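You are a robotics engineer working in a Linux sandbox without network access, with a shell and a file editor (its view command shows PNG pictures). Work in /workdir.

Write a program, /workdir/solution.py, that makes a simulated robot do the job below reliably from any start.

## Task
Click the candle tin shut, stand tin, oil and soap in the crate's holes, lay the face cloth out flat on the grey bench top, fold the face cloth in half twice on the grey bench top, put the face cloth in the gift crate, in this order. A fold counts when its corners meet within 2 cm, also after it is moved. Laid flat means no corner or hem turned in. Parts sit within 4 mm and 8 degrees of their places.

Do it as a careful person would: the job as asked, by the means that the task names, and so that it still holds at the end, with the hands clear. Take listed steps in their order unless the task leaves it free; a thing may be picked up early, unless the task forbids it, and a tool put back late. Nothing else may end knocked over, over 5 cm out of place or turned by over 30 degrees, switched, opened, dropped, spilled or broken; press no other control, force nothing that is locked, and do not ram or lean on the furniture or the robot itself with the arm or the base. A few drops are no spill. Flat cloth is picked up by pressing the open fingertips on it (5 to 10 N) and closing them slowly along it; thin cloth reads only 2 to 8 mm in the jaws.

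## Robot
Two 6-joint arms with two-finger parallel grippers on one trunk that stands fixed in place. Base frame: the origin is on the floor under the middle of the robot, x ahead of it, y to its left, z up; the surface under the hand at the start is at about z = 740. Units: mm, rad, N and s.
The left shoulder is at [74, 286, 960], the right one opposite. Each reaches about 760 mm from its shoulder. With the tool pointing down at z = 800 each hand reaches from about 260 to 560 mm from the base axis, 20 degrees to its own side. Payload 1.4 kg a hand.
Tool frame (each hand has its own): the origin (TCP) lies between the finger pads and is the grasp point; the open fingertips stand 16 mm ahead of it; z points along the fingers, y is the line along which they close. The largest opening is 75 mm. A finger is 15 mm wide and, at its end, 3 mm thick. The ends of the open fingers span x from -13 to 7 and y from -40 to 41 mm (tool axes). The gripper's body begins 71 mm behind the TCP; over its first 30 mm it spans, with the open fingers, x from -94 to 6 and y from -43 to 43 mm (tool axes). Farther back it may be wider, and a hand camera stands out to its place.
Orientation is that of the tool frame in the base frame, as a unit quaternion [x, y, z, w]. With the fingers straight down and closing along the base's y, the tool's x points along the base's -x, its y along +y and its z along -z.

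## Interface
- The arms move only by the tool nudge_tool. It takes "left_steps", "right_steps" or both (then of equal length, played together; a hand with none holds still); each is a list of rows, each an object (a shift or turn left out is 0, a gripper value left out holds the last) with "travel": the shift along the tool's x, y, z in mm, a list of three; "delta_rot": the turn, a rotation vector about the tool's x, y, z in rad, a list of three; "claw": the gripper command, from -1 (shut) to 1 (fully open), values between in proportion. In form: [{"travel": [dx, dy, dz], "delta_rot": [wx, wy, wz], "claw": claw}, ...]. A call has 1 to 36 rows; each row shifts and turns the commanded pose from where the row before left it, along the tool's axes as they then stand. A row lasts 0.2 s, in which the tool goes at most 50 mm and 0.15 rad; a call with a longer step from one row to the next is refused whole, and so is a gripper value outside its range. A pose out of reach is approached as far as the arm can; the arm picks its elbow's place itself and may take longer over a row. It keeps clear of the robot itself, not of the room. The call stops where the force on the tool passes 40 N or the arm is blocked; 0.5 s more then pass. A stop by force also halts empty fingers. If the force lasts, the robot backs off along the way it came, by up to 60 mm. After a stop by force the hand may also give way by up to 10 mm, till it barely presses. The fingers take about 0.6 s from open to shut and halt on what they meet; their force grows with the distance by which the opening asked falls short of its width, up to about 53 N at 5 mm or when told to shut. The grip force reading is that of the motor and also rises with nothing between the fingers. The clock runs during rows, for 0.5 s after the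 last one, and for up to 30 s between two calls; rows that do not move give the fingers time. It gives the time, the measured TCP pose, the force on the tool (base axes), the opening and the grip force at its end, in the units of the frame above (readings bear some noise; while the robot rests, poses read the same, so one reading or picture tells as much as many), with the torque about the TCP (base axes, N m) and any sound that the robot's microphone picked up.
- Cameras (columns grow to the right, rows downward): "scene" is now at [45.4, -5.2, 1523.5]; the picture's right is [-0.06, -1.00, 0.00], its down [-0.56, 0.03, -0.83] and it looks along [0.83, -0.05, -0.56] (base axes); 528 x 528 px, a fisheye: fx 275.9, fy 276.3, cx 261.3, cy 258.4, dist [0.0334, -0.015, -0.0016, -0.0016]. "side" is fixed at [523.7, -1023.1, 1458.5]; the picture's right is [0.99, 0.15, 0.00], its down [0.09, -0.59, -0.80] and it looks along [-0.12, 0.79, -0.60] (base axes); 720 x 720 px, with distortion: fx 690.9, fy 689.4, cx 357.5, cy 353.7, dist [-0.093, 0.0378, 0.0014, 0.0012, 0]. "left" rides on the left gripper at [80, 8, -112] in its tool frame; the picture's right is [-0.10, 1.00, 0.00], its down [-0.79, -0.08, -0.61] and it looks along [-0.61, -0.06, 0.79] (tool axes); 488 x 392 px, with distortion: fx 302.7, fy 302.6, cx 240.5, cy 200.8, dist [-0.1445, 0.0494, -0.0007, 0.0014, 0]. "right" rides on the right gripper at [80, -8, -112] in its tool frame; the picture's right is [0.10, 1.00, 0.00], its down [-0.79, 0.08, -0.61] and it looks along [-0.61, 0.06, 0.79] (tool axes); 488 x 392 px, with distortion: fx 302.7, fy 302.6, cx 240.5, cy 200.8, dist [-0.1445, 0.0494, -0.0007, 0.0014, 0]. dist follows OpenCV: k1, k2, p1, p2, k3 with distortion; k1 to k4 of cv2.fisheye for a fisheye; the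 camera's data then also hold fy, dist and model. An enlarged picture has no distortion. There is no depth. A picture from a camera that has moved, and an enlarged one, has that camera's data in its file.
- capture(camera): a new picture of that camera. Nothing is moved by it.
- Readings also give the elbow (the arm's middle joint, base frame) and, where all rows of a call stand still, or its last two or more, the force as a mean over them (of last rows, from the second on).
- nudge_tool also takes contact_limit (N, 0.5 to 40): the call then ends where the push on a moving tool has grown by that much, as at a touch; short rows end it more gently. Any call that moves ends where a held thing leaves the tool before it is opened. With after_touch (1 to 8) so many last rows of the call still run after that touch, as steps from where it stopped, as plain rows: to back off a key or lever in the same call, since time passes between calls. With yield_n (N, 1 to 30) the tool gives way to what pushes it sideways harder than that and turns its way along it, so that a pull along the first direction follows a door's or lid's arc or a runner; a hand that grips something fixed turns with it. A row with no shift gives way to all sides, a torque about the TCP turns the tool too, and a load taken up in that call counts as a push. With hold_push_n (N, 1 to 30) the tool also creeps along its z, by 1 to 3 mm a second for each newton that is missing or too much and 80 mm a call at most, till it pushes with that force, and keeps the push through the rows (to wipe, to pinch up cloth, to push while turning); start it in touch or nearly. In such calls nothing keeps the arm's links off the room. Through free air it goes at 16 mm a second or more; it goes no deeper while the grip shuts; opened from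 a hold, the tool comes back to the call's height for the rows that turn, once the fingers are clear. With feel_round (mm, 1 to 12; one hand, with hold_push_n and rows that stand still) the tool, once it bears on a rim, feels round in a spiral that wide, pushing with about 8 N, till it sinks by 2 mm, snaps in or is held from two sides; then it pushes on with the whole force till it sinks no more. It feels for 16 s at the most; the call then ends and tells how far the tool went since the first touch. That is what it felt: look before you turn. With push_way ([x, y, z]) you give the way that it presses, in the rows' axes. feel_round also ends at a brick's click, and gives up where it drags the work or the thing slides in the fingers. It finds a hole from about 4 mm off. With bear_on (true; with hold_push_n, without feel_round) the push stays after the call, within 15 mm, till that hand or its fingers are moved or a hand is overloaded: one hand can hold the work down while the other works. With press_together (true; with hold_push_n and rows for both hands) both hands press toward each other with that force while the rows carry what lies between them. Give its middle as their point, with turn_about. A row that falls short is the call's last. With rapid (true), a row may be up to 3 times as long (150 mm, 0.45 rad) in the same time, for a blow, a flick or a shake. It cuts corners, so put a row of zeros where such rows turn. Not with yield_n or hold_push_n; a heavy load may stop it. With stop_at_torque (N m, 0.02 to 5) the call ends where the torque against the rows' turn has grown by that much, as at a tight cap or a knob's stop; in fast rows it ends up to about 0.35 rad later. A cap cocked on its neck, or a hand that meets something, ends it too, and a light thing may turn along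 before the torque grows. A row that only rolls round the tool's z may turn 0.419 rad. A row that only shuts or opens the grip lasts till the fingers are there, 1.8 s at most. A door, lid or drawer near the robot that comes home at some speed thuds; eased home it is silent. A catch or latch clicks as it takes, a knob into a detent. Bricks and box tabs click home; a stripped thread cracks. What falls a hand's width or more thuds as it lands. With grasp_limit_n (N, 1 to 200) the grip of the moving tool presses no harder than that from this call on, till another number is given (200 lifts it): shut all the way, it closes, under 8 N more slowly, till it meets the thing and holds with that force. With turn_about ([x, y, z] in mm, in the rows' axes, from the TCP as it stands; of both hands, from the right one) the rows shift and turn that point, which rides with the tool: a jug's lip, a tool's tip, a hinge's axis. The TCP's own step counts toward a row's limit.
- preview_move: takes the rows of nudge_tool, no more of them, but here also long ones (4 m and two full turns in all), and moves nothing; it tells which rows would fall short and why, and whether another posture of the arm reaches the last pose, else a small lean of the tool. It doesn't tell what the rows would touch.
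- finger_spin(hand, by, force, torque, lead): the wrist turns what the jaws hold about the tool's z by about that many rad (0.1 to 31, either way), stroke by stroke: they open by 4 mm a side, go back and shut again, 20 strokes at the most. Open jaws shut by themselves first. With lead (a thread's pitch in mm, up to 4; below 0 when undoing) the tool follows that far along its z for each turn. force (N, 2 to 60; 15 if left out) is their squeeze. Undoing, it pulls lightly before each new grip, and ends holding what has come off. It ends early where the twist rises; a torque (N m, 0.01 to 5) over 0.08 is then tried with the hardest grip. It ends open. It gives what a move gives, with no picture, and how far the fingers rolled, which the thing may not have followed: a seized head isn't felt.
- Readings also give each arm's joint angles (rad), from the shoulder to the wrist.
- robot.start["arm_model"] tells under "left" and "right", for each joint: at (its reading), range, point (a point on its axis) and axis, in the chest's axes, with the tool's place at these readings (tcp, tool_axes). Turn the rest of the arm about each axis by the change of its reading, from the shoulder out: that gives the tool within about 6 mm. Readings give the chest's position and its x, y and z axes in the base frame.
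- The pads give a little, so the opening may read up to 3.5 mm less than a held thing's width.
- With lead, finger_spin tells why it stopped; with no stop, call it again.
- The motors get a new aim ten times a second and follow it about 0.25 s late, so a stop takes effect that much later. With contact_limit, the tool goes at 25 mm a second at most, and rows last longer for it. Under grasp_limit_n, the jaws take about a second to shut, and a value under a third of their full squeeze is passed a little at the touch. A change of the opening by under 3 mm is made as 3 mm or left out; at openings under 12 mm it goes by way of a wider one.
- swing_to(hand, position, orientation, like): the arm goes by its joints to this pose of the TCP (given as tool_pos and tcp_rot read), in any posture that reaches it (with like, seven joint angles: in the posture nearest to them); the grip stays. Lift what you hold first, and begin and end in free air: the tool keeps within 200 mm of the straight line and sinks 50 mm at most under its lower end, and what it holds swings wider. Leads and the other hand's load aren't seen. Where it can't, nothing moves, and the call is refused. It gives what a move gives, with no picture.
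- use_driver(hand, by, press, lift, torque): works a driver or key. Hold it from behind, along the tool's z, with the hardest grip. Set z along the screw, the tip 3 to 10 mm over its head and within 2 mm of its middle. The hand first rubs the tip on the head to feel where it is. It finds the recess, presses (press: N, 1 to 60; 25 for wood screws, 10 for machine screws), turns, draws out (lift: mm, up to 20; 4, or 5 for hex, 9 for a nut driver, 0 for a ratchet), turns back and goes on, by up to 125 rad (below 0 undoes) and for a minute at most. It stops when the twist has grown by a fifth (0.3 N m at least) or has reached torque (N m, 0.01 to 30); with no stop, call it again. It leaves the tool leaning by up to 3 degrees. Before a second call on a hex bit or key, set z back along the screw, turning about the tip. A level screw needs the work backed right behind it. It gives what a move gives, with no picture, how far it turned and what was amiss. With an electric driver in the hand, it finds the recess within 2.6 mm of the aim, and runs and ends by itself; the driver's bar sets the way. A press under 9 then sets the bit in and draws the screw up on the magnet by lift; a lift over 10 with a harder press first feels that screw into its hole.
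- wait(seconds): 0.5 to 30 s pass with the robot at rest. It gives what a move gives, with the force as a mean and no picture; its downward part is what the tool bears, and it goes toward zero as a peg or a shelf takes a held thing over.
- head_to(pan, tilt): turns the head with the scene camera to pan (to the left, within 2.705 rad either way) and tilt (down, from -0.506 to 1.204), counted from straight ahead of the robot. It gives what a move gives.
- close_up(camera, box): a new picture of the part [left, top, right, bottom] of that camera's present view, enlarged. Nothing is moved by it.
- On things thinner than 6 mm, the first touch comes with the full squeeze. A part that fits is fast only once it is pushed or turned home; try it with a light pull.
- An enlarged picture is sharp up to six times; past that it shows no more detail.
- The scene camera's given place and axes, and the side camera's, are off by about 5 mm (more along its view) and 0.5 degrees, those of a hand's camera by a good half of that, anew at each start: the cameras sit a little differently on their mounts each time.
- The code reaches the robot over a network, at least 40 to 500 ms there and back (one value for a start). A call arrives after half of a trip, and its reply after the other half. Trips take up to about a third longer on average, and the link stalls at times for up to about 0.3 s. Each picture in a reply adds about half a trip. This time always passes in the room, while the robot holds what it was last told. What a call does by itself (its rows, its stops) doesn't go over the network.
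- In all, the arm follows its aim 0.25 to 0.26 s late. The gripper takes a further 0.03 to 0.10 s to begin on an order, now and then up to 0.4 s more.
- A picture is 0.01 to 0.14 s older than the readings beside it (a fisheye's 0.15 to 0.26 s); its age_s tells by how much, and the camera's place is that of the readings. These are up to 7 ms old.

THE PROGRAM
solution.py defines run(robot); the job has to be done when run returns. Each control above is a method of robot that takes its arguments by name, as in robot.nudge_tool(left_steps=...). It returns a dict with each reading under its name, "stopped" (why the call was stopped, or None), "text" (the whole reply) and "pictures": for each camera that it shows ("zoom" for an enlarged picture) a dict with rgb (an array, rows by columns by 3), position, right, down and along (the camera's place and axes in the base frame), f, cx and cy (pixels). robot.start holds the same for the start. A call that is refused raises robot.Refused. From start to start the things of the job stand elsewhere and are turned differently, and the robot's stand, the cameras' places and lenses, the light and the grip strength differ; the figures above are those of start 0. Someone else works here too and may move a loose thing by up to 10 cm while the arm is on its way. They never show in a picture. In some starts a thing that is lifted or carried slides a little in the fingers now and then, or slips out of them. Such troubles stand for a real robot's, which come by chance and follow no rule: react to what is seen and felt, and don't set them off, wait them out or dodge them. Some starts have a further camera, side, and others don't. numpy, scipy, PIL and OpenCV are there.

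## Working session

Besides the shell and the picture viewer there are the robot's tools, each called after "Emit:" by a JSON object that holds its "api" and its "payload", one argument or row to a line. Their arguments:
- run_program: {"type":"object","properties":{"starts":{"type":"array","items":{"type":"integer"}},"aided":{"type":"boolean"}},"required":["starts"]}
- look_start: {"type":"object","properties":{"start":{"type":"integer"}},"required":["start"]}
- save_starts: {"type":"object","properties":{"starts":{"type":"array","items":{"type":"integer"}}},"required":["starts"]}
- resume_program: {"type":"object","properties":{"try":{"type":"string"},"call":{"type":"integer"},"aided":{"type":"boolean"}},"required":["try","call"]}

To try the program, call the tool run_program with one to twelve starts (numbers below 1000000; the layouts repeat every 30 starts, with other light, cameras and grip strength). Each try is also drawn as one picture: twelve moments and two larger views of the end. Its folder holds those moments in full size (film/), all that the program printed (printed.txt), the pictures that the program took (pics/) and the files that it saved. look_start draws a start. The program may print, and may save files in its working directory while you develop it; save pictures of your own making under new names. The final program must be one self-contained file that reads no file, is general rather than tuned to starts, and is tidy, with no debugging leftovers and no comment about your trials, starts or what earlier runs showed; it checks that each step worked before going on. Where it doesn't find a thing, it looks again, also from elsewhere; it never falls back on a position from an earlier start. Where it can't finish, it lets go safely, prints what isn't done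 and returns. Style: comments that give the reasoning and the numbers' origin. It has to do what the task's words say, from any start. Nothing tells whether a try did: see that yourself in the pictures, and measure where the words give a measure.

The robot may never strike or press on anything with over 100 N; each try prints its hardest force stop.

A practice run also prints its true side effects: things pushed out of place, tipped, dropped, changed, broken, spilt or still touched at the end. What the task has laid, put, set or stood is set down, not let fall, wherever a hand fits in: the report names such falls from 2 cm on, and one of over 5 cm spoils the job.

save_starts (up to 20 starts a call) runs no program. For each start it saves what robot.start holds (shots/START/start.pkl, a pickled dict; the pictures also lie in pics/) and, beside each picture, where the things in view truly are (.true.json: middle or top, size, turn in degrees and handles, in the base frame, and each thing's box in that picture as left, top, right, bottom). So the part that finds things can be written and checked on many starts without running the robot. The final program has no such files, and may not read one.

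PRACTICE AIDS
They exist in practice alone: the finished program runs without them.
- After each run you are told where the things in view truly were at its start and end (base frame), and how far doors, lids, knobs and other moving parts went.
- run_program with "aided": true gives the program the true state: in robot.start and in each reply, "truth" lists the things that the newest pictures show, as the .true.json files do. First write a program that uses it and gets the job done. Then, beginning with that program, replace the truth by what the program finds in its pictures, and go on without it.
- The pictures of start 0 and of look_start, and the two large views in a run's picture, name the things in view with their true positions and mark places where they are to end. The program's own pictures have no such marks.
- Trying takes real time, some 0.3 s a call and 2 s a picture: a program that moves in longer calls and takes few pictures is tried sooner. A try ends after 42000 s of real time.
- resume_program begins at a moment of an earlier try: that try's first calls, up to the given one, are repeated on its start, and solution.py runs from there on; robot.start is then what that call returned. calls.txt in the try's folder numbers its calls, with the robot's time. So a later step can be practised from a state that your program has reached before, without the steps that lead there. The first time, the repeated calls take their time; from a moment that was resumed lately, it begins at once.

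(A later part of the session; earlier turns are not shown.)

```bash
cd /workdir; cat dev/c11.py dev/common.py dev/debug.py; cat src/30*
```

```text
def spread_of(rig):
    C=true_corners(rig)[:,:2]; return norm(C[:,None]-C).max() if len(C) else 0
def inspect(rig,o,guess,axes,level,name,**kw):
    box=cv2.boxPoints(cv2.minAreaRect(o.rim.astype(np.float32))).astype(float); i=np.argmin(norm(box-guess))
    out=unit(box[i]-box[[i-1,i-3]]); out=out[::-1] if abs(out[0]@axes[0])<.7 else out
    p=at_height(box[i]-8*out.sum(0),TABLE+level+15); arm=min(rig.arms,key=lambda a:overhead(rig,a,p,rig.other(a).rest)[1])
    view,=look_down(rig,{arm:p}); env=lying_corner(view,box[i]-4*out.sum(0),*out,level+20); top=top_corner(view,env,*out,level+22)
    C=true_corners(rig); save_view(rig,view,name,envelope=env,top=top,u=out[0],w=out[1],box=box,idx=DEBUG['idx'],level=level,**kw)
    if len(C): log('SEEN env err',out@env-(C[:,:2]@out.T).max(0),'top err',out@(top-C[np.argmax(C[:,2]),:2]))
    return env,out
def stows(rig,o,rng,guess,axes,expected):
    level=0
    for k in range(4):
        if (spread_of(rig)>45 or o.area>.36*CLOTH**2) and 'dry' not in DEBUG: return
        env,out=inspect(rig,o,guess,axes,level,'q_down',expected=expected if k==0 else None)
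        if level or k==3 or spread_of(rig)>36 and 'dry' not in DEBUG: return
        budget()
        v=int(rng.integers(1000)) if 'dry' in DEBUG else variant('c11s')
        P=dict(axis=v%2,inset=(35.,72.)[v//2%2],press=(3.,0)[v//4%2],offset=(56.,56.,68.)[v%3]); plan=None
        along,across=(-out[::-1] if P['axis'] else -out)
        if k==2 or wall()>DEBUG['bay']:
            plan=plan_stow(rig,env,along,across,np.array([rig.places[CRATE]@pose(BAY,turn(2,j*QUARTER)) for j in range(4)]),P['offset'],P['inset']); level=5*bool(plan)
        if plan is None:
            sites=free_sites(rig,[(-95,-95),(95,-95),(95,95),(-95,95)],[(-110,0),(110,0)],3000)
            sites=sites[np.argsort(norm(sites[:,:2,3]-(420,0))/100+abs(wrap(yaw_of(sites)-bearing(along),QUARTER)))[:6]]
            plan=plan_stow(rig,env,along,across,np.concatenate([sites@pose((0,0,0),turn(2,j*QUARTER)) for j in range(4)]),P['offset'],P['inset'])
        if plan is None: return log('no stow')
        arm,=plan.holds; log('VAR3',P,'bay',level,'along',round(np.degrees(wrap(bearing(along)-yaw_of(plan.start)))))
        def hung():
            save_view(rig,rig.close_view(fingertips(arm.T)-50*UP,140),'st_hung')
            if 'side' in rig.start.get('pictures',{}): side_shot(rig,fingertips(arm.T)-50*UP,150)
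            return {arm:np.zeros(2)}
        def let_go(*a):
            if a: save_view(rig,rig.close_view(fingertips(arm.T),140),'st_laid')
            if a and P['press']:
                rig.still([arm],[None]*4+[claw_for(w) for w in np.arange(arm.opening+6,80,6)],hold_push_n=P['press'],push_way=downward([arm])); trace(rig,'opened')
            Carry.let_go(plan,*a)
        plan.let_go=let_go; watch(rig,plan,'st',plan.start)
        plan.run(((0,0,0),WIDE_OPEN if P['press'] else 60.),hung)
        M=plan.site@inv(plan.start); guess=apply(M,at_height(env,TABLE))[:2]; axes=out@M[:2,:2].T
        o=look_at_cloth(rig,4,TABLE+level); trace(rig,'after')
def cycle(rig,o,rng,n):
    DEBUG['side']=1
    corners=fold_once(rig,o); o=look_at_cloth(rig,2); C=true_corners(rig); ia,ib,ic,id_=DEBUG['idx']; C=C[[ic,ib,ia,id_],:2]
    log('SEEN1',ints(corners-C)); trace(rig,'after'); cp(rig,'half%d'%n,idx=DEBUG['idx'],corners=corners); budget()
    if max(norm(C[0]-C[1]),norm(C[2]-C[3]))>30 and 'dry' not in DEBUG: return
    if abs(corners-C).max()>9: corners=C; log('USING TRUTH')
    log('VAR2'); expected,axes=fold_again(rig,o,corners); o=look_at_cloth(rig,4); log('EXPECTED2',ints((expected-true_corners(rig)[[ic,ib,ia,id_],:2])@axes.T)); trace(rig,'after'); cp(rig,'quarter%d'%n,idx=DEBUG['idx'],expected=expected,axes=axes)
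    stows(rig,o,rng,expected.mean(0),axes,expected)
def run(robot):
    DEBUG['wall']=4600; DEBUG['bay']=3500
    if STATE: rig=restore(robot); rig.note(rig.robot.wait(seconds=.5)); rng=np.random.default_rng(0)
    else: rig=Rig(robot); survey(rig); place_items(rig); cp(rig,'cal'); rng=np.random.default_rng(variant('c10'))
    for n in range(5):
        o=lay_flat(rig,rng); cp(rig,'flat%d'%n); budget()
        try: cycle(rig,o,rng,n)
        except Exception: log(traceback.format_exc()); DEBUG.pop('frame',0)
        if 'dry' in DEBUG: break
def place_items(rig):
    G=gauge(rig)
    for n,th in (('candle tin',OPEN_TIN),('bottle',OIL),('cube',SOAP),('lid',LID)):
        t=true_thing(rig.start['truth'],n)
        if t: rig.places[th]=G@standing(t['centre'],np.radians(t['yaw']))
def cp(rig,tag,**kw): rig.park(); rig.note(rig.robot.wait(seconds=.5)); gauge(rig); checkpoint(rig,tag,tc=DEBUG['tc'],**kw)

# ---- development only
import os, pickle, time, traceback
np.set_printoptions(precision=1, suppress=True, linewidth=190)
DEBUG = {'n': 0, 'rig': None, 'show': True, 'dir': '.', 'ims': None}
def now():
    return DEBUG['rig'].time if DEBUG['rig'] is not None else 0.0
def log(*a):
    line = '%6.1f ' % now() + ' '.join('%.2f' % x if isinstance(x, (float, np.floating)) else str(x) for x in a)
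    if DEBUG['rig'] is None: print(line)
    else: open('log.txt', 'a').write(line + '\n')
def save_image(im, name):
    DEBUG['n'] += 1
    if DEBUG['ims'] is not None: DEBUG['ims'].append(im); return
    os.makedirs(DEBUG['dir'] + '/dbg', exist_ok=True)
    cv2.imwrite('%s/dbg/%03d_%s.jpg' % (DEBUG['dir'], DEBUG['n'], name.replace(' ', '_')), im[..., ::-1], [cv2.IMWRITE_JPEG_QUALITY, 90])
def show(view, points, name, note=''):
    if not DEBUG['show']: return
    im = view.rgb.astype(np.uint8).copy()
    for p in np.clip(view.pixels(points), -1e4, 1e4).reshape(-1, 2): cv2.circle(im, (int(p[0] * 8), int(p[1] * 8)), 5, (0, 255, 255), -1, cv2.LINE_AA, 3)
    cv2.putText(im, '%s %s t=%.0f' % (name, '%.2f' % note if isinstance(note, (float, np.floating)) else note, now()), (4, 14), 0, 0.45, (255, 255, 0), 1, cv2.LINE_AA)
    save_image(im, name)
def fmt(T):
    return '%s %s' % (T[:3, 3], np.degrees(tool_angles(T[:3, :3])) if T[2, 2] < 0.2 else np.degrees([yaw_of(T), lean_of(T)]))
def true_thing(T, name):
    for t in T or []:
        if t['name'].endswith(name) and 'centre' in t: return t
STATE = None
class Counted:
    def __init__(s, r): s._r = r; s.start = r.start; s.Refused = r.Refused; s.n = STATE['n'] if STATE else 0
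    def __getattr__(s, k):
        f = getattr(s._r, k)
        def g(**kw):
            s.n += 1; return f(**kw)
        return g
def all_things(): return {t.name: t for t in (CRATE, LID, OPEN_TIN, TIN, OIL, SOAP)}
def checkpoint(rig, tag, **extra):
    """Call right after a call that gives readings."""
    if not hasattr(rig.robot, 'n'): return
    hp = dict(rig.head_picture); hp['rgb'] = np.zeros((1, 1, 3), np.uint8)
    S = dict(n=rig.robot.n, arms=[dict(a.__dict__, held=a.held.name if a.held else None, lens=dict(a.lens, rgb=np.zeros((1, 1, 3), np.uint8))) for a in rig.arms], head_error=rig.head_error, bench=rig.bench,
             places={k.name: v for k, v in rig.places.items()}, cloth=rig.cloth, head_picture=hp, extra=extra, time=rig.time,
             more={k: v for k, v in rig.__dict__.items() if k in ('crate_home','tin_shut','lid_on','heard')})
    pickle.dump(S, open('state_%s.pkl' % tag, 'wb')); log('CHECKPOINT', tag, 'call', rig.robot.n)
def restore(robot):
    rig = Rig.__new__(Rig); rig.heard=''; rig.crate_home=None; S = STATE; rig.robot = robot; rig.arms = []
    for d in S['arms']:
        a = Arm.__new__(Arm); a.__dict__.update(d); a.lens = d.get('lens'); a.held = all_things().get(d['held']); rig.arms.append(a)
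    for a in rig.arms:
        if a.lens: a.lens['rgb'] = np.zeros((392, 488, 3), np.uint8)
    rig.head_error, rig.bench, rig.cloth, rig.head_picture, rig.time = S['head_error'], S['bench'], S['cloth'], S['head_picture'], S['time']
    rig.head_picture['rgb'] = np.zeros((528, 528, 3), np.uint8); rig.__dict__.update(S.get('more', {}))
    rig.places = {all_things()[k]: v for k, v in S['places'].items()}; rig.truth = None; rig.start = robot.start; DEBUG['rig'] = rig
    rig.__dict__.update(S['extra'].get('attrs', {}))
    return rig
SIDE_CAM = {}
def side_shot(rig, point, half, name='side'):
    if 'pic' not in SIDE_CAM: SIDE_CAM['pic'] = rig.picture('side')
    v = View(SIDE_CAM['pic'], camera_pose(SIDE_CAM['pic']))
    pic = rig.picture('side', v.box(np.asarray(point, float), half)); show(View(pic, camera_pose(pic)), np.zeros((0, 3)), 's_' + name)
def gauge(rig):
    if 'tc' not in DEBUG: DEBUG['tc'] = STATE['extra'].get('tc') if STATE else true_thing(rig.start.get('truth'), 'crate')
    tc = true_thing(rig.truth, 'crate') or DEBUG['tc']
    return rig.places[CRATE] @ inv(standing(tc['centre'], np.radians(tc['yaw']))) if tc else np.eye(4)
def true_corners(rig):
    t = true_thing(rig.truth, 'cloth')
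    return apply(gauge(rig), t['own_corners']) if t else np.zeros((0, 3))
def ints(a): return np.round(a).astype(int).tolist()
def save_view(rig, v, name, **kw):
    save_image(v.rgb.astype(np.uint8), name)
    pickle.dump(dict(rgb=v.rgb.astype(np.uint8), focal=v.focal, centre=v.centre, radial=v.radial, tangential=v.tangential, T=v.T, bench=rig.bench, crate=rig.places[CRATE], C=true_corners(rig), arms=[a.T for a in rig.arms], openings=[a.opening for a in rig.arms], **kw), open('dbg/%03d_%s.pkl' % (DEBUG['n'], name), 'wb'))
def watch(rig, carry, name, F, corners=None):
    log_carry(carry); C = true_corners(rig)
    if not len(C): return
    if corners is not None: DEBUG['idx'] = [int(np.argmin(norm(C[:, :2] - q))) for q in corners]
    ia, ib, ic, id_ = DEBUG['idx']; order = DEBUG['idx'] if name == 'f1' else [ic, ib, ia, id_] if DEBUG['side'] > 0 else [id_, ia, ib, ic]
    DEBUG['frame'] = (F, order, name, sorted(carry.holds, key=lambda a: -a.side), carry); trace(rig, 'before')
def trace(rig, tag):
    if 'frame' not in DEBUG or not len(true_corners(rig)): return
    F, order, name, arms, carry = DEBUG['frame']
    if name == 'st' and tag in ('hung', 'laid', 'after'): F = carry.site
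    C = apply(inv(F), true_corners(rig)[order]); P = C[:, :2]
    log('  T', name, tag, [a.opening for a in arms], ints(C), [ints(apply(inv(F), fingertips(a.T))) for a in arms] if tag != 'after' else
        'RES L %s R %s' % (ints(C[0] - C[3]), ints(C[1] - C[2])) if name == 'f1' else 'RES %s SPREAD %.0f' % (ints(P[1:] - P[0]), norm(P[:, None] - P).max()))
    if name + ' ' + tag in DEBUG.get('hand', ()): save_view(rig, rig.hand_view(arms[0]), name + '_hand_' + tag, F=F, order=order)
    if name + ' ' + tag in DEBUG.get('head', ()): save_view(rig, rig.close_view(fingertips(arms[0].T), 150), name + '_head_' + tag, F=F, order=order)
    if tag == 'after': del DEBUG['frame']
def draw_outline(o, size=390, C=(), note=''):
    half = max(norm(o.rim - o.centre).max() + 15, 130); cell = 2 * half / size
    im, grid = plan_view(o.view, o.view.rgb, o.centre, half, cell, TABLE + 3); im = np.ascontiguousarray(im[::-1, ::-1]).astype(np.uint8)
    P = lambda p: tuple(int(v) for v in (o.centre + half - np.asarray(p)[:2])[::-1] / cell)
    for p in o.rim[::2]: cv2.circle(im, P(p), 0, (0, 255, 255))
    for c in o.corners:
        if c.merit < -1.5: continue
        cv2.line(im, P(c.xy), P(c.xy + 20 * c.first), (0, 255, 0)); cv2.line(im, P(c.xy), P(c.xy + 20 * c.second), (0, 255, 0))
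        q = np.clip(P(c.xy - 6 * (c.first + c.second)), (0, 10), size - 30); cv2.putText(im, '%.1f' % c.merit, tuple(map(int, q)), 0, .5, (255, 255, 255), 1, cv2.LINE_AA)
    for p in C: cv2.circle(im, P(p), 3, (0, 0, 255), -1)
    cv2.putText(im, note, (4, size - 6), 0, .55, (255, 255, 0), 1, cv2.LINE_AA)
    return im
def show_cloth(rig, o):
    C = true_corners(rig); t = true_thing(rig.truth, 'cloth') or {}
    log('CLOTH area %.2f' % (o.area / CLOTH ** 2), 'sides', o.sides.round(), 'true', t.get('lies_open'), norm(C - np.roll(C, -1, 0))[:4].round(), t.get('top_z'))
    save_image(draw_outline(o, 390, C, 't=%.0f a=%.2f' % (now(), o.area / CLOTH ** 2)), 'cloth')
    v = o.view; pickle.dump(dict(rgb=v.rgb.astype(np.uint8), f=v.focal[0], cx=v.centre[0] + .5, cy=v.centre[1] + .5, T=v.T, bench=rig.bench, crate=rig.places[CRATE], C=C, truth=t), open('dbg/%03d_cloth.pkl' % DEBUG['n'], 'wb'))
def variant(tag):
    """A number of its own for each of several tries that run at once."""
    os.makedirs('/workdir/dev/locks', exist_ok=True)
    for k in range(1000):
        try: os.mkdir('/workdir/dev/locks/%s_%d' % (tag, k)); return k
        except FileExistsError: pass
WALL0 = time.time()
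def wall(): return time.time() - WALL0
class Timeout(BaseException): pass
def budget():
    if wall() > DEBUG.get('wall', 1e9): raise Timeout()
def log_carry(c):
    if isinstance(c, Scoop): return log('scoop', c.arm.name, np.degrees(tool_angles(c.R))[:2].round().tolist(), fmt(c.start), '->', fmt(c.site), c.cost, 'back', getattr(c, 'back', None), 'slack', c.slack())
    log('carry', [(a.name, np.degrees(tool_angles(h.R))[:2].round().tolist()) for a, h in c.holds.items()], fmt(c.start), '->', fmt(c.site), c.cost, 'rows', len(c.frames))


# --------------------------------------------------------------- the robot
ROW_TRAVEL, ROW_TURN, CALL_ROWS = 44.0, 0.135, 36       # a little under a row's limits
CLEARANCE = 22.0                                        # kept from everything on the way


def slight(x):
    """The pose made of a small shift x[:3] and turn x[3:]."""
    return pose(x[..., :3], rotmat(x[..., 3:]))


def slightness(T):
    return np.concatenate([T[..., :3, 3], rotvec(T[..., :3, :3])], -1)


def between(A, B, n):
    """n poses in a straight line from A (left out) to B."""
    s = np.arange(1, n + 1)[:, None] / n
    return pose(A[:3, 3] + s * (B - A)[:3, 3], A[:3, :3] @ rotmat(s * rotvec(A[:3, :3].T @ B[:3, :3])))


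def rows_needed(A, B, step):
    return np.maximum(norm((B - A)[..., :3, 3]) / step,
                      norm(rotvec(np.swapaxes(A[..., :3, :3], -1, -2) @ B[..., :3, :3])) / ROW_TURN)


def claw_for(opening):
    return float(np.clip(2 * opening / WIDE_OPEN - 1, -1, 1))


class Arm:
    """What an arm's motors read and where it truly is. The two differ by `errors`: an offset of
    each joint (6), a shift of the arm's foot (3) and a shift and turn of its camera (6)."""

    def __init__(self, name, side, start):
        self.name, self.side, self.errors = name, side, np.zeros(15)
        self.note(start)
        self.lens = start["pictures"][name]
        self.given_mount = inv(self.read) @ camera_pose(self.lens)
        self.held, self.grip = None, None       # a thing in the fingers, and its pose in the tool frame

    def note(self, reply):
        self.read = pose(reply[self.name + "_tool_pos"], Rotation.from_quat(reply[self.name + "_tcp_rot"]).as_matrix())
        self.opening, self.force = reply[self.name + "_grip_width"], np.array(reply[self.name + "_force"])

    def true(self, read, errors):
        return shifted(forward(self.side, inverse(self.side, read) + errors[:6])[-1], errors[6:9])

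    def joints(self, T):
        """The readings at which the TCP is truly at T."""
        return inverse(self.side, shifted(T, -self.errors[6:9])) - self.errors[:6]

    def at_joints(self, q):
        return shifted(forward(self.side, q + self.errors[:6])[-1], self.errors[6:9])

    @property
    def T(self):
        return self.true(self.read, self.errors)

    @property
    def mount(self):
        return self.given_mount @ slight(self.errors[9:])

    @property
    def rest(self):
        """Beside the robot, where the arm hides nothing from the head camera."""
        way = 1.4 * self.side
        return pose(arm_base(self.side) + at_height(200 * heading(way), 40), tool(way, 0.1))

    def slack(self, T):
        """How far (rad) the joints stay from their stops at T; below zero it is out of reach."""
        q = self.joints(T)
        return np.minimum(q - JOINT_RANGE[:, 0], JOINT_RANGE[:, 1] - q).min(-1)

    def hand(self, opening=None):
        """Spheres that cover the hand and what it holds, in the tool frame."""
        spheres = hand_spheres(self.side, self.opening if opening is None else opening)
        return np.vstack([spheres, moved_spheres(self.grip, self.held.spheres())]) if self.held else spheres

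    def links(self, T):
        return link_spheres(self.side, shifted(T, -self.errors[6:9])) + np.r_[self.errors[6:9], 0]

    def body(self, T, opening=None):
        return np.concatenate([self.links(T), moved_spheres(T, self.hand(opening))], -2)


class Rig:
    """The robot, and what it knows of the room: the bench, and the places of the things on it."""

    def __init__(self, robot):
        self.robot = robot
        self.arms = [Arm("left", 1, robot.start), Arm("right", -1, robot.start)]
        self.head_error, self.head_picture = np.zeros(6), None
        self.bench, self.places, self.cloth = None, {}, []
        self.lid_on, self.tin_shut, self.heard = False, False, ""
        self.crate_home = None                  # where the crate stood before it was slid
        self.time, self.truth, self.start = 0.0, robot.start.get("truth"), robot.start  #D
        DEBUG["rig"] = self  #D

    def other(self, arm):
        return self.arms[arm is self.arms[0]]

    def note(self, reply):
        for arm in self.arms:
            arm.note(reply)
        self.heard += str(reply.get("heard", ""))
        self.time, self.reply, self.truth = reply["time_s"], reply, reply.get("truth")  #D
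        return reply

    # Pictures

    def picture(self, camera, box=None):
        if box is None:
            reply = self.robot.capture(camera=camera)
        else:
            reply = self.robot.close_up(camera=camera, box=[float(b) for b in box])
        self.truth = reply.get("truth")  #D
        return reply["pictures"][camera if box is None else "zoom"]

    def head_view(self, picture):
        return View(picture, camera_pose(picture) @ slight(self.head_error), self.bench)

    def overview(self):
        self.head_picture = self.picture("scene")
        return self.head_view(self.head_picture)

    def close_view(self, point, half):
        """The head camera's enlarged picture of `half` mm all round a point."""
        return self.head_view(self.picture("scene", self.head_view(self.head_picture).box(point, half)))

    def hand_view(self, arm, box=None):
        picture = self.picture(arm.name, box)
        arm.read = camera_pose(picture) @ inv(arm.given_mount)
        return View(picture, arm.T @ arm.mount, self.bench, [apply(arm.T, h) for h in hand_hulls(arm.opening)])

    def hand_close_view(self, arm, point, half):
        """A hand camera's enlarged picture of `half` mm all round a point."""
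        return self.hand_view(arm, View(arm.lens, arm.T @ arm.mount).box(point, half))

    # Room

    def furniture(self):
        x, y = BENCH
        return [solid(self.bench, (-x, x), (-y, y), (-60, 0)), self.wall()]

    def wall(self):
        """It stands right behind the bench."""
        return solid(self.bench, (BENCH[0], 900), (-2000, 2000), (-700, 900))

    def things(self, but=()):
        return [s for thing, T in self.places.items() if thing not in but for s in thing.solids(T)]

    def room(self, arm, T, opening=None, beside=None, solids=None):
        """The least gap that an arm, with its TCP at T, keeps from the room (or the given solids),
        the robot's body and the other arm (whose TCP is at `beside`)."""
        body, other = arm.body(T, opening), self.other(arm)
        solids = self.furniture() + self.things() + self.cloth if solids is None else solids
        gaps = [gap(body, solids), gap(body[..., 4:, :], OWN_BODY), gap_between(body[..., :3, :], body[..., 12:, :]),
                apart(arm, T, other, other.T if beside is None else beside, opening)]
        return np.min(gaps, 0)

    # Motion

    def play(self, tracks, claws=None, **options):
        """Takes each hand through its true poses, one a row. Tells whether the robot stopped early."""
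        steps = {}
        for arm, track in tracks.items():
            aims = np.concatenate([arm.read[None], forward(arm.side, arm.joints(np.asarray(track)))[-1]])
            moves = inv(aims[:-1]) @ aims[1:]
            steps[arm.name + "_steps"] = rows = [
                {"travel": m[:3, 3].tolist(), "delta_rot": rotvec(m[:3, :3]).tolist()} for m in moves]
            for row, claw in zip(rows, [] if claws is None else claws):
                if claw is not None:
                    row["claw"] = float(claw)
        for first in range(0, len(rows), CALL_ROWS):
            reply = self.note(self.robot.nudge_tool(
                **{key: value[first:first + CALL_ROWS] for key, value in steps.items()}, **options))
            short = [key for key in reply if "out of reach" in key]
            if reply["stopped"] or short:
                log("   stop:", (reply["stopped"] or "")[:90], short, apart(self.arms[0], self.arms[0].T, self.arms[1], self.arms[1].T))  #D
                return True
        return False

    def move(self, goals, step=ROW_TRAVEL, opening=None, rest=0, **options):
        """Takes each hand in straight lines through its goal or list of goals, `step` mm a row,
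        and lets it rest for so many rows. Tells whether the robot stopped early."""
        ways = {arm: np.concatenate([arm.T[None], np.reshape(goal, (-1, 4, 4))]) for arm, goal in goals.items()}
        counts = np.ceil(np.max([rows_needed(w[:-1], w[1:], step) for w in ways.values()], 0) + 1e-6).astype(int)
        tracks = {arm: np.concatenate([between(A, B, n) for A, B, n in zip(w, w[1:], counts)] + [w[-1:]] * rest)
                  for arm, w in ways.items()}
        return self.play(tracks, [None if opening is None else claw_for(opening)], **options)

    def still(self, arms, claws, **options):
        """Rows that only work the fingers, or push."""
        rows = [{} if claw is None else {"claw": float(claw)} for claw in claws]
        return self.note(self.robot.nudge_tool(**{arm.name + "_steps": rows for arm in arms}, **options))

    def route(self, arm, start, goal, opening, beside):
        """Joint angles that lead to a goal, clear of everything; the shortest of straight, raised
        and random ways, or None. Near its ends a way may be as tight as they are."""
        ends = np.array([start, goal])
        low, high = JOINT_RANGE.T
        q0, q1 = arm.joints(ends)
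        rng = np.random.default_rng(0)

        def raised(T, up):
            return np.clip(arm.joints(shifted(T, UP * up)), low + 0.05, high - 0.05)

        ways = [[q0, raised(start, a), raised(goal, b), q1] for a in (0, 40, 90, 150) for b in (0, 40, 90, 150)]
        for _ in range(80):
            a, b = raised(start, rng.uniform(0, 90)), raised(goal, rng.uniform(0, 90))
            via = a + (b - a) * rng.uniform(0.2, 0.8) + rng.normal(0, 0.3, 6) - (0, 0.3, 0, 0, 0, 0)
            ways.append([q0, a, np.clip(via, low + 0.05, high - 0.05), b, q1])
        tight = np.minimum(self.room(arm, ends, opening, beside), CLEARANCE) - 2
        fallback, shortfall = None, CLEARANCE / 2
        for way in sorted(ways, key=lambda w: norm(np.diff(w, axis=0) * (3, 3, 2, 1, 1, 1)).sum()):
            fine = np.vstack([np.linspace(a, b, int(abs(b - a).max() / 0.02) + 2) for a, b in zip(way, way[1:])])
            T = arm.at_joints(fine[::2])
            wanted = (tight[:, None] + 0.3 * norm(T[:, :3, 3] - ends[:, None, :3, 3])).min(0)
            room = self.room(arm, T, opening, beside)
            short = (np.minimum(wanted, CLEARANCE) - room).max()
            if short <= 0:
                return fine
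            if short < shortfall and room.min() >= min(tight.min(), CLEARANCE / 2):
                fallback, shortfall = fine, short
        return fallback

    def timed(self, arm, q, rows=0, step=ROW_TRAVEL):
        """One pose a row along joint angles, over at least so many rows."""
        T = arm.at_joints(q)
        gone = np.r_[0, np.cumsum(rows_needed(T[:-1], T[1:], step) + 1e-9)]
        at = np.linspace(0, gone[-1], max(rows, int(gone[-1]) + 1) + 1)[1:]
        return arm.at_joints(np.stack([np.interp(at, gone, column) for column in q.T], -1))

    def together(self, goals, opening, step):
        """Tracks on which both hands go to their goals at once, or None."""
        ways = {arm: self.route(arm, arm.T, T, opening, self.other(arm).rest) for arm, T in goals.items()}
        if any(q is None for q in ways.values()):
            return None
        rows = max(len(self.timed(arm, q, 0, step)) for arm, q in ways.items())
        (a, A), (b, B) = tracks = [(arm, self.timed(arm, q, rows, step)) for arm, q in ways.items()]
        gaps = apart(a, np.r_[a.T[None], A], b, np.r_[b.T[None], B], opening)
        return [dict(tracks)] if gaps.min() > min(CLEARANCE, gaps[0] - 3, gaps[-1] - 3) else None

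    def in_turn(self, legs, opening, step):
        """Tracks for a list of (arm, goal), one after the other, or None."""
        at, batches = {arm: arm.T for arm in self.arms}, []
        for arm, goal in legs:
            other = self.other(arm)
            if apart(arm, goal, other, at[other], opening) < 3:
                return None
            q = self.route(arm, at[arm], goal, opening, at[other])
            if q is None:
                return None
            at[arm] = goal
            batches.append({arm: self.timed(arm, q, 0, step)})
        return batches

    def travel(self, goals, opening=None, step=ROW_TRAVEL):
        """Takes hands to their goals through free air: together where they keep apart, else in
        turn, and with a hand that is in the way sent to its rest first."""
        goals = {arm: T for arm, T in goals.items() if rows_needed(arm.T, T, step) > 0.3 or opening is not None}
        if not goals:
            return
        width = max([arm.opening for arm in goals] + [opening or 0])
        orders = [list(legs) for legs in permutations(goals.items())]
        orders += [[(self.other(legs[0][0]), self.other(legs[0][0]).rest)] + legs for legs in orders]
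        batches = self.together(goals, width, step) if len(goals) == 2 else None
        for legs in orders:
            batches = batches or self.in_turn(legs, width, step)
        if not batches:
            raise Trouble("no clear way for the arms")
        for tracks in batches:
            if self.play(tracks, [claw_for(opening)] if opening is not None and set(tracks) <= set(goals) else None):
                raise Trouble("an arm was stopped on its way")

    def park(self, *arms):
        self.travel({arm: arm.rest for arm in arms or self.arms})


def apart(a, A, b, B, opening=None):
    """The gap between two arms with their TCPs at A and B. Their links count as 25 mm thicker,
    since the robot itself halts arms that come near each other."""
    def body(arm, T, hand):
        return np.concatenate([arm.links(T) + (0, 0, 0, 12.5), moved_spheres(T, hand)], -2)

    shape = np.broadcast_shapes(A.shape, B.shape)
    A, B = (np.broadcast_to(T, shape).reshape(-1, 4, 4) for T in (A, B))
    rough = np.array([(-15, 0, -35, 95), (-50, 0, -100, 75), (65, 0, -118, 48)])
    gaps = gap_between(body(a, A, rough), body(b, B, rough))
    for i in np.nonzero(gaps < CLEARANCE)[0]:
        gaps[i] = gap_between(body(a, A[i], a.hand(opening)), body(b, B[i], b.hand(opening)))
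    return gaps.reshape(shape[:-2])
```

```bash
cd /workdir; cat src/80*; cat src/52*; cat src/15*; ls runs | tail -30
```

```text
# ------------------------------------------------------------------ the job

def loose_things(rig):
    return [OIL, SOAP] + ([TIN] if rig.lid_on else [OPEN_TIN, LID])


def clear_cloth(rig, rng):
    """Carries the cloth away from the crate and the small things, lifting it straight up from them."""
    outline = look_at_cloth(rig)
    try:
        home = apply(flat_sites(rig)[0][0], (135, 0, 0))[:2]
    except Trouble:
        home = apply(rig.bench, (0, 250, 0))[:2]
    corners = sorted(outline.corners, key=lambda c: rng.normal(0, 0.3) - c.merit)[:5]
    for clearance, corner in product((80, 45, 22), corners):
        carry = plan_corner_lay(rig, corner, home, 0.0, clearance)
        if carry:
            log_carry(carry)  #D
            return carry.run(APART)
    raise Trouble("the cloth cannot be moved out of the way")


def cover_tin(rig):
    """Puts the lid on the tin; or first brings the one that is the harder to reach nearer."""
    places = {LID: rig.places[LID], OPEN_TIN: shifted(rig.places[OPEN_TIN], UP * LID_SEAT)}
    plan = plan_transfer(rig, LID, [places[OPEN_TIN]], most_tilt=0.45)
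    if plan and plan.cost < 0.75:
        return carry_to(rig, LID, plan, put_lid_on)
    aloft = {thing: shifted(T, UP * 80) for thing, T in places.items()}
    plans = {LID: plan_transfer(rig, LID, [aloft[LID]]),
             OPEN_TIN: plan_transfer(rig, LID, [places[OPEN_TIN]], start=aloft[OPEN_TIN])}
    easy, hard = sorted(places, key=lambda thing: plans[thing].cost if plans[thing] else np.inf)
    move_thing(rig, hard, at_height([350, np.clip(places[easy][1, 3], -300, 300)], 0))


def stand_in_hole(rig, thing):
    """Puts a thing in its hole; or first nearer to the hand that reaches the hole; or slides the
    crate so that its holes come within reach. Tilted by more than 31 degrees, a hand's camera is
    too low to see a hole well."""
    seat = seat_of(rig, thing)
    side = min((1, -1), key=lambda side: norm(seat[:3, 3] - arm_base(side)))
    handy = arm_base(side) + 330 * unit(seat[:3, 3] - arm_base(side))
    start = standing(handy, bearing(handy - arm_base(side)), TABLE + 100)
    holes = [HOLES[other.name] for other in (TIN, OIL, SOAP) if not is_seated(rig, other)]
    for tilt in (0.55, 0.65, 1.0):
        plan, fresh = [plan_transfer(rig, thing, [seat], start=T, most_tilt=tilt) for T in (None, start)]
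        if plan and (not fresh or plan.cost < fresh.cost + 0.6):
            return carry_to(rig, thing, plan, insert)
        if fresh:
            return move_thing(rig, thing, handy)
        goals = nearby_crates(rig)
        costs = beyond_reach(goals, holes, 560) / 25
        if beyond_reach(rig.places[CRATE], holes, 560) > 20 and plan_drag(rig, goals, costs):
            return slide_crate(rig, goals, costs)
    raise NoWay(f"no hand can stand the {thing.name} in its hole")


def fill_crate(rig, rng):
    """Shuts the tin and stands the three things in their holes. Each round looks afresh and does
    the next thing that is needed, so whatever went wrong or was moved is simply done again."""
    last = None
    for _ in range(24):
        try:
            missing = look_round(rig, loose_things(rig))
            todo = [thing for thing in (TIN, OIL, SOAP) if not is_seated(rig, thing)]
            if not todo:
                return
            if missing or isinstance(last, NoWay):
                last = None
                clear_cloth(rig, rng)
            elif not rig.lid_on:
                cover_tin(rig)
            elif not rig.tin_shut:
                press_lid(rig)
            else:
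                stand_in_hole(rig, todo[0])
        except Trouble as trouble:
            log("trouble", trouble)  #D
            last = trouble
        budget()  #D
    raise last or Trouble("the things are not all in their holes")


# ------------------------------------------------------- sliding the crate
# Where the crate's holes or bay are out of reach, or it stands where the cloth is to be folded, a
# hand pinches its wall and slides it over the bench. At the end it is slid back.
WALL_OPENING = 19.0

Drag = namedtuple("Drag", "arm grip path blocking cost")


def wall_grips():
    """TCP poses in the crate's frame with the jaws across a wall and the fingertips above the block."""
    x, y = CRATE.X - CRATE.WALL / 2, CRATE.Y - CRATE.WALL / 2
    spots = [((along * x, side * y), 0.0) for side in (1, -1) for along in (-0.8, -0.4, 0, 0.35, 0.78)]
    spots += [((side * x, along * y), np.pi / 2) for side in (1, -1) for along in (-0.72, -0.35, 0, 0.35, 0.72)]
    grips = [(at_height(xy, CRATE.BLOCK_TOP + 3), tool(line + way, tilt))
             for xy, line in spots for way in (0, np.pi) for tilt in (0, 0.3, 0.55, 0.75, 0.9)]
    return np.array([pose(tips - FINGERTIP * R[:, 2] + 6 * abs(R[2, 0]) * UP, R) for tips, R in grips])


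def swept(path):
    return [solid(T, (-CRATE.X, CRATE.X), (-CRATE.Y, CRATE.Y), (-10, 100)) for T in path]


def overhang(rig, crates):
    """How far the crate, at each of these poses, stands out beyond the bench's edges."""
    return (abs(apply(inv(rig.bench) @ crates, CRATE.hulls[0][:4])[..., :2]) - BENCH).max((-1, -2))


def cloth_points(rig):
    return np.array([at_height((x, y) + turn(2, yaw)[:2, :2] @ p, TABLE + 10) for x, y, yaw, a, b, *_ in rig.cloth
                     for p in along_loop(rectangle(a, b, 0)[:, :2], 25)[0]]).reshape(-1, 3)


def plan_drag(rig, goals, costs):
    """The cheapest straight slide of the crate to one of the goals, or None. Loose things that it
    would meet cost extra, as they have to be moved first; cloth on the bench must not be met."""
    crate, grips = rig.places[CRATE], wall_grips()
    loose = [thing for thing in rig.places if thing is not CRATE and not is_seated(rig, thing)]
    cloth = cloth_points(rig)
    cloth = cloth[:0] if len(cloth) and distance(cloth.mean(0), swept([crate])) < 0 else cloth
    costs = costs + norm((goals - crate)[:, :3, 3]) / 500 + abs(wrap(yaw_of(goals) - yaw_of(crate))) / 2
    costs = np.where(overhang(rig, goals) < max(overhang(rig, crate), -12) + 2, costs, np.inf)
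    # A grip near the line through the crate's middle has the least twist to bear.
    tilts = np.arcsin(norm(grips[:, :2, 2]))
    choices = {}
    for arm in rig.arms:
        within = np.nonzero(np.minimum(arm.slack(crate @ grips), arm.slack(backed(crate @ grips, 25, 30))) > 0.04)[0]
        room = rig.room(arm, crate @ grips[within], WALL_OPENING, rig.other(arm).rest,
                        rig.things() + rig.cloth + [rig.wall()]) if len(within) else np.zeros(0)
        choices[arm] = within[room > 1.5]
    best = Drag(None, None, None, None, np.inf)
    for goal, cost in sorted(zip(goals, costs), key=lambda pair: pair[1])[:400]:
        if cost >= best.cost:
            break
        path = np.concatenate([crate[None], between(crate, goal, int(rows_needed(crate, goal, 30)) + 2)])

        def met(points, radius):
            return distance(points, swept(path[1:])) < np.minimum(distance(points, swept(path[:1])) - 2, radius + 25)

        blocking = [thing for thing in loose if met(apply(rig.places[thing], thing.middle), 1.3 * thing.radius)]
        for arm, ks in choices.items() if not met(cloth, 0).any() else ():
            lever = abs(cross2(grips[ks, :2, 3], unit((inv(crate) @ goal)[:2, 3])))
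            slack = arm.slack(path[:, None] @ grips[ks]).min(0)
            total = cost + 0.8 * len(blocking) + 0.5 * tilts[ks] + lever / 300 + np.where(slack > 0.04, 0, np.inf)
            solids = rig.things(but=[thing for thing in rig.places if thing not in loose or thing in blocking])
            for k in np.argsort(total)[:4]:
                if total[k] < best.cost and rig.room(arm, path @ grips[ks[k]], WALL_OPENING, rig.other(arm).rest,
                                                     solids + [rig.wall()]).min() > 8:
                    best = Drag(arm, grips[ks[k]], path, blocking, total[k])
    return best if best.arm else None


def nearby_crates(rig):
    """Poses that the crate might be slid to."""
    rng, crate, n = np.random.default_rng(4), rig.places[CRATE], 8000
    size = rng.uniform(0.15, 1, n)
    return pose(crate[:3, 3] + at_height(rng.normal(0, 190, (n, 2)) * size[:, None], 0),
                turn(2, yaw_of(crate) + rng.uniform(-1.3, 1.3, n) * size))


def slide_crate(rig, goals, costs):
    """Slides the crate to the best of the goals; if a loose thing is in the way, moves that instead."""
    drag = plan_drag(rig, goals, costs)
    if drag is None:
        raise NoWay("the crate cannot be slid to a better place")
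    if drag.blocking:
        return move_thing(rig, drag.blocking[0], rig.places[drag.blocking[0]][:3, 3], swept(drag.path))
    arm, crate = drag.arm, rig.places[CRATE]
    log("drag", arm.name, fmt(crate @ drag.grip), fmt(crate), "->", fmt(drag.path[-1]), drag.cost)  #D
    T = crate @ drag.grip
    rig.travel({arm: backed(T, 25, 30), rig.other(arm): rig.other(arm).rest}, WALL_OPENING)
    view = rig.hand_view(arm)
    if fit_edges(view, CRATE, crate, PLACED, rig.things(but=[CRATE]) + rig.cloth, None, 4).share < 0.35:
        raise Trouble("the crate is not where it was")
    rig.crate_home = crate if rig.crate_home is None else rig.crate_home
    seated = [thing for thing in (TIN, OIL, SOAP) if is_seated(rig, thing)]
    try:
        rig.move({arm: backed(T, 8, 14)}, 20)
        if settle(rig, arm, T, contact_limit=8):
            raise Trouble("the fingers met something at the crate's wall")
        rig.still([arm], [-1, None], grasp_limit_n=200)
        log("wall", arm.opening, arm.force)  #D
        if not 1.5 < arm.opening < CRATE.WALL + 3:
            raise Trouble("the crate's wall is not in the fingers")
        hold = inv(crate) @ arm.T
        rig.move({arm: drag.path[1:] @ hold}, 16)
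        rig.move({arm: drag.path[-1] @ hold}, 16)
        log("dragged", arm.opening, arm.force, fmt(arm.T @ inv(hold)))  #D
        rig.places[CRATE] = standing((arm.T @ inv(hold))[:2, 3], yaw_of(arm.T @ inv(hold)))
        rig.places.update({thing: seat_of(rig, thing) for thing in seated})
    finally:
        rig.still([arm], [claw_for(WALL_OPENING), None])
        rig.move({arm: [backed(arm.T, 8, 18), backed(arm.T, 25, 35)]}, 15)


def beyond_reach(crates, points, reach):
    """By how much points of the crate, at each of its poses, are farther than `reach` from both arms."""
    spots = apply(crates, at_height(points, 0))[..., :2]
    return np.maximum(np.min([norm(spots - arm_base(side)[:2]) for side in (1, -1)], 0) - reach, 0).sum(-1)


def restore_crate(rig):
    """Slides the crate back, if it has been moved, to well within the 5 cm and 30 degrees allowed."""
    for _ in range(5):
        look_round(rig, [])
        home, crate = rig.crate_home, rig.places[CRATE]
        if home is None or norm((crate - home)[:3, 3]) < 25 and abs(wrap(yaw_of(crate) - yaw_of(home))) < 0.25:
            return
        goals = np.concatenate([between(crate, home, 30)[15:], nearby_crates(rig)])
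        try:
            slide_crate(rig, goals, norm((goals - home)[:, :3, 3]) / 25 + 4 * abs(wrap(yaw_of(goals) - yaw_of(home))))
        except Trouble as trouble:
            log("trouble", trouble)  #D
            continue
    raise Trouble("the crate is not back in its place")


# ------------------------------------------------------------------ things

def ring(radius, z, at=(0, 0), n=48):
    return at_height(at + radius * heading(np.arange(n) * 2 * np.pi / n), z)


def rectangle(half_x, half_y, z, at=(0, 0)):
    return at_height(at + np.array([(-1, -1), (1, -1), (1, 1), (-1, 1)]) * (half_x, half_y), z)


def rounded_cube(size, r):
    grid = np.stack(np.meshgrid(*[(0, 0.4, 1)] * 3), -1).reshape(-1, 3)[1:]
    corner = size / 2 - r + r * unit(grid)
    return np.vstack([corner * (a, b, c) for a in (-1, 1) for b in (-1, 1) for c in (-1, 1)]) + UP * size / 2


def along_loop(corners, spacing):
    """Evenly spaced points on a closed polygon, and its direction at each."""
    sides = np.roll(corners, -1, 0) - corners
    ends = np.cumsum(norm(sides))
    n = max(int(ends[-1] / spacing), 8)
    at = (np.arange(n) + 0.5) * ends[-1] / n
    i = np.searchsorted(ends, at)
    return corners[i] + sides[i] - unit(sides[i]) * (ends[i] - at)[:, None], unit(sides[i])


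class Thing:
    """A rigid thing; its frame is at the middle of its foot. `hulls` are its convex pieces, which
    make its outline in a picture, and `lines` the closed edges that may show within that outline."""

    def __init__(self, name, colour, hulls, lines=(), square=False, glass=False):
        self.name, self.colour, self.hulls, self.lines = name, colour, hulls, lines
        self.square, self.glass = square, glass
        corners = np.vstack(hulls)
        self.radius, self.height = corners[:, 0].max(), corners[:, 2].max()
        self.middle = UP * self.height / 2

    def bodies(self, T):
        return [apply(T, hull) for hull in self.hulls]

    def solids(self, T):
        r = self.radius
        if self.square:
            return [solid(T, (-r, r), (-r, r), (0, self.height))]
        if lean_of(T) > 0.6:
            return [solid(standing(T[:2, 3], bearing(T[:2, 2]), T[2, 3]), (0, self.height), (-r, r), (-r, r))]
        return [solid(T, z=(0, self.height), radius=r)]

    def spheres(self):
        reach = self.radius * (1.3 if self.square else 1.0) - 3
        centres = np.vstack([ring(reach, z, n=12) for z in (3, self.height / 2, self.height - 3)])
        return np.c_[centres, np.full(len(centres), 3.0)]


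class Crate(Thing):
    """The crate's x points from the cloth's bay to the block with the holes."""
    X, Y, RIM, WALL, FLOOR = 142.0, 102.0, 40.0, 6.0, 5.0
    BLOCK_X, BLOCK_TOP = 60.0, 22.0

    def __init__(self):
        x, y, w, top = self.X, self.Y, self.WALL, self.BLOCK_TOP
        block = rectangle((x - w - self.BLOCK_X) / 2, y - w, top, ((x - w + self.BLOCK_X) / 2, 0))
        lines = [rectangle(x, y, self.RIM), rectangle(x - w, y - w, self.RIM), block,
                 ring(27.75, top, HOLES["tin"]), ring(14.75, top, HOLES["oil"]),
                 rectangle(17.8, 17.8, top, HOLES["soap"])]
        super().__init__("crate", "wood", [np.vstack([rectangle(x, y, 0), lines[0]])], lines)

    def solids(self, T):
        x, y, w, high = self.X, self.Y, self.WALL, (0, self.RIM)
        return [solid(T, (-x, x), (-y, y), (0, self.FLOOR)),
                solid(T, (self.BLOCK_X, x), (-y, y), (0, self.BLOCK_TOP)),
                solid(T, (-x, w - x), (-y, y), high), solid(T, (x - w, x), (-y, y), high),
                solid(T, (-x, x), (-y, w - y), high), solid(T, (-x, x), (y - w, y), high)]


# All sizes, and the holes' places in the crate's frame, were measured in enlarged pictures.
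# The holes leave 0.75 mm all round each thing.
HOLES = {"tin": np.array([98.0, 60.0]), "oil": np.array([98.0, -7.0]), "soap": np.array([98.0, -66.0])}
CRATE = Crate()
BAY = np.array([(CRATE.BLOCK_X - CRATE.X + CRATE.WALL) / 2, 0.0, CRATE.FLOOR])
LID_SEAT = 40.0                     # the height of the lid's rim on the shut tin
TIN_BODY = np.vstack([ring(26.1, 0), ring(26.85, 0.8), ring(26.85, 40.3)])
LID_SKIN = np.vstack([ring(27.7, 0), ring(27.7, 12.1), ring(26.8, 13.0)])
LID = Thing("lid", "copper", [LID_SKIN])
OPEN_TIN = Thing("open tin", "copper", [TIN_BODY, np.vstack([ring(25.8, 40), ring(25.8, 49.5)])], [ring(23.85, 50)])
TIN = Thing("tin", "copper", [TIN_BODY, LID_SKIN + UP * LID_SEAT])
OIL = Thing("oil", "blue", [np.vstack([ring(12.8, 0), ring(13.8, 1), ring(13.8, 51), ring(8.3, 60)]),
                            np.vstack([ring(9.65, 62), ring(9.65, 75.1), ring(8.8, 76)])], glass=True)
SOAP = Thing("soap", "green", [rounded_cube(34, 2.1)], square=True)
BENCH = np.array([265.0, 540.0])    # half its depth and length; its frame's x points to the wall
BENCH_TOP = Thing("bench", "grey", [rectangle(*BENCH, 0)])
028_start0
028_start13
028_start28
028_start3
029_start0
029_start13
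029_start24
029_start3
030_start0
030_start13
030_start24
030_start3
031_start0
031_start30
032_start0
032_start13
032_start29
032_start3
033_start33
033_start34
033_start35
033_start36
033_start44
033_start47
033_start50
033_start51
033_start52
033_start56
033_start67
033_start70
```

```bash
cd /workdir
which gcc cc g++ clang tcc; for d in runs/033_*; do echo "== $d"; grep -E "CLOTH|turn over .*True|hem .*True|corner .*True|trouble|stroke|flat[0-9]|stop:" $d/log.txt | awk '{ if ($2=="CLOTH") printf "%s a=%s%s | ", $1, $4, ($0 ~ /true True/ ? "*":""); else if ($2=="turn") printf "T "; else if ($2=="hem") printf "H "; else if ($2=="corner") printf "C "; else if ($2=="trouble") printf "!%s_%s ", $5,$6; else if ($2=="stroke") printf "s "; else if ($2=="CHECKPOINT") printf "FLAT\n"; else printf "x "; }'; echo; done
```

```text
== runs/033_start33
63.3 a=0.28 | C 105.9 a=0.46 | C 162.6 a=0.45 | C 197.5 a=0.27 | H 238.4 a=0.51 | C 277.9 a=0.53 | H 325.8 a=1.01 | FLAT
366.4 a=0.50 | 398.3 a=0.25 | 440.7 a=0.22 | 443.6 a=0.25 | C 482.0 a=0.44 | H 522.6 a=0.49 | H 562.9 a=0.74 | C 609.4 a=0.57 | 
== runs/033_start34
56.1 a=0.27 | C 95.0 a=0.41 | C 133.3 a=0.41 | H 179.9 a=0.55 | C 220.1 a=0.43 | C 259.0 a=0.44 | C 295.5 a=0.45 | C 340.7 a=0.41 | H 389.2 a=0.66 | H 427.6 a=0.41 | C 460.9 a=0.51 | H 493.5 a=0.82 | T 537.5 a=1.01 | FLAT
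571.2 a=0.49 | 
== runs/033_start35
65.8 a=0.29 | C 108.0 a=0.38 | C 142.7 a=0.49 | H 186.9 a=1.00 | FLAT
227.4 a=0.50 | 261.4 a=0.26 | 310.1 a=0.24 | 354.6 a=0.22 | 357.8 a=0.25 | C 395.5 a=0.31 | C 443.2 a=0.54 | C 485.7 a=0.31 | H x !slipped_out 524.0 a=0.31 | H 563.4 a=0.80 | 
== runs/033_start36
47.2 a=0.30 | C 96.3 a=0.54 | H 134.8 a=0.67 | C x !slipped_out 163.7 a=0.68 | H 202.1 a=1.02 | FLAT
235.4 a=0.50 | 276.5 a=0.25 | 311.5 a=0.21 | 327.3 a=0.23 | C 365.8 a=0.42 | H 404.2 a=1.01 | FLAT
441.5 a=0.50 | 475.4 a=0.24 | 478.5 a=0.28 | C 516.3 a=0.39 | H 556.4 a=0.68 | H 608.8 a=1.00 | FLAT

== runs/033_start44
52.6 a=0.28 | C 93.6 a=0.42 | C 128.6 a=0.38 | C x 171.7 a=0.48 | H 213.9 a=0.44 | H 273.5 a=1.01 | FLAT
306.2 a=0.50 | 341.0 a=0.32 | 344.2 a=0.35 | C 384.2 a=0.45 | C 417.1 a=0.38 | H 458.5 a=1.00 | FLAT
491.7 a=0.49 | 525.8 a=0.24 | 576.8 a=0.19 | 585.7 a=0.23 | 
== runs/033_start47
62.7 a=0.31 | C 103.9 a=0.39 | H 150.5 a=1.00 | FLAT
187.3 a=0.49 | 223.6 a=0.24 | 271.1 a=0.21 | 274.2 a=0.24 | C 312.5 a=0.33 | C 347.6 a=0.54 | H 395.6 a=1.01 | FLAT
435.2 a=0.50 | 471.9 a=0.25 | 518.4 a=0.18 | 529.8 a=0.22 | C 570.9 a=0.49 | 
== runs/033_start50
63.5 a=0.28 | C 104.8 a=0.45 | H 141.4 a=1.00 | FLAT
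179.4 a=0.50 | 183.8 a=0.51 | H 221.4 a=0.58 | H 262.0 a=0.44 | C 300.3 a=0.47 | H 336.5 a=0.85 | T 373.1 a=0.90 | T !slipped_out 405.9 a=0.92 | T 444.1 a=1.02 | FLAT
485.1 a=0.50 | 529.8 a=0.25 | 584.9 a=0.21 | 596.4 a=0.25 | C 644.6 a=0.42 | 
== runs/033_start51
62.3 a=0.29 | C 105.2 a=0.28 | H 143.3 a=0.81 | T 177.9 a=1.03 | FLAT
213.6 a=0.50 | 251.1 a=0.32 | 255.4 a=0.35 | H 294.7 a=0.35 | C 352.4 a=0.43 | H x !slipped_out 391.7 a=0.23 | C 428.9 a=0.31 | C 469.2 a=0.64 | C 504.4 a=0.45 | H !slipped_out 535.3 a=0.46 | C 577.0 a=0.33 | 
== runs/033_start52
58.8 a=0.30 | C 102.0 a=0.45 | H 141.8 a=0.99 | FLAT
180.9 a=0.49 | 221.4 a=0.24 | 276.3 a=0.20 | 279.0 a=0.22 | C 324.3 a=0.53 | H 364.6 a=0.42 | C 406.1 a=0.33 | C 443.2 a=0.44 | H 483.9 a=0.51 | H 518.5 a=1.01 | FLAT
565.6 a=0.49 | 
== runs/033_start56
67.8 a=0.30 | C 118.4 a=0.48 | H 160.0 a=0.48 | H 202.4 a=1.00 | FLAT
245.2 a=0.50 | 299.8 a=0.28 | 304.5 a=0.31 | C 351.9 a=0.43 | H 390.9 a=0.61 | H 447.9 a=0.64 | H 488.2 a=0.68 | C 538.8 a=0.43 | H x 586.3 a=0.27 | C 622.5 a=0.47 | 
== runs/033_start67
49.4 a=0.31 | C 88.0 a=0.50 | H 124.8 a=0.91 | T 162.3 a=1.03 | FLAT
194.3 a=0.50 | 228.1 a=0.25 | 274.3 a=0.24 | 315.9 a=0.19 | 358.1 a=0.18 | 360.1 a=0.22 | C 403.8 a=0.36 | C 443.4 a=0.42 | C 481.6 a=0.53 | H 514.1 a=1.02 | FLAT
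549.5 a=0.51 | 
== runs/033_start70
50.0 a=0.29 | C 89.0 a=0.51 | H 125.5 a=1.01 | FLAT
163.6 a=0.50 | 197.5 a=0.25 | 241.4 a=0.24 | 277.3 a=0.21 | 279.3 a=0.23 | C 321.1 a=0.29 | C 356.3 a=0.40 | H 394.7 a=0.43 | C 432.1 a=0.48 | H 469.8 a=1.02 | FLAT
503.8 a=0.50 | 533.1 a=0.32 | 536.5 a=0.36 | which: no gcc in (/usr/local/sbin:/usr/local/bin:/usr/sbin:/usr/bin:/sbin:/bin)
which: no cc in (/usr/local/sbin:/usr/local/bin:/usr/sbin:/usr/bin:/sbin:/bin)
which: no g++ in (/usr/local/sbin:/usr/local/bin:/usr/sbin:/usr/bin:/sbin:/bin)
which: no clang in (/usr/local/sbin:/usr/local/bin:/usr/sbin:/usr/bin:/sbin:/bin)
which: no tcc in (/usr/local/sbin:/usr/local/bin:/usr/sbin:/usr/bin:/sbin:/bin)
```

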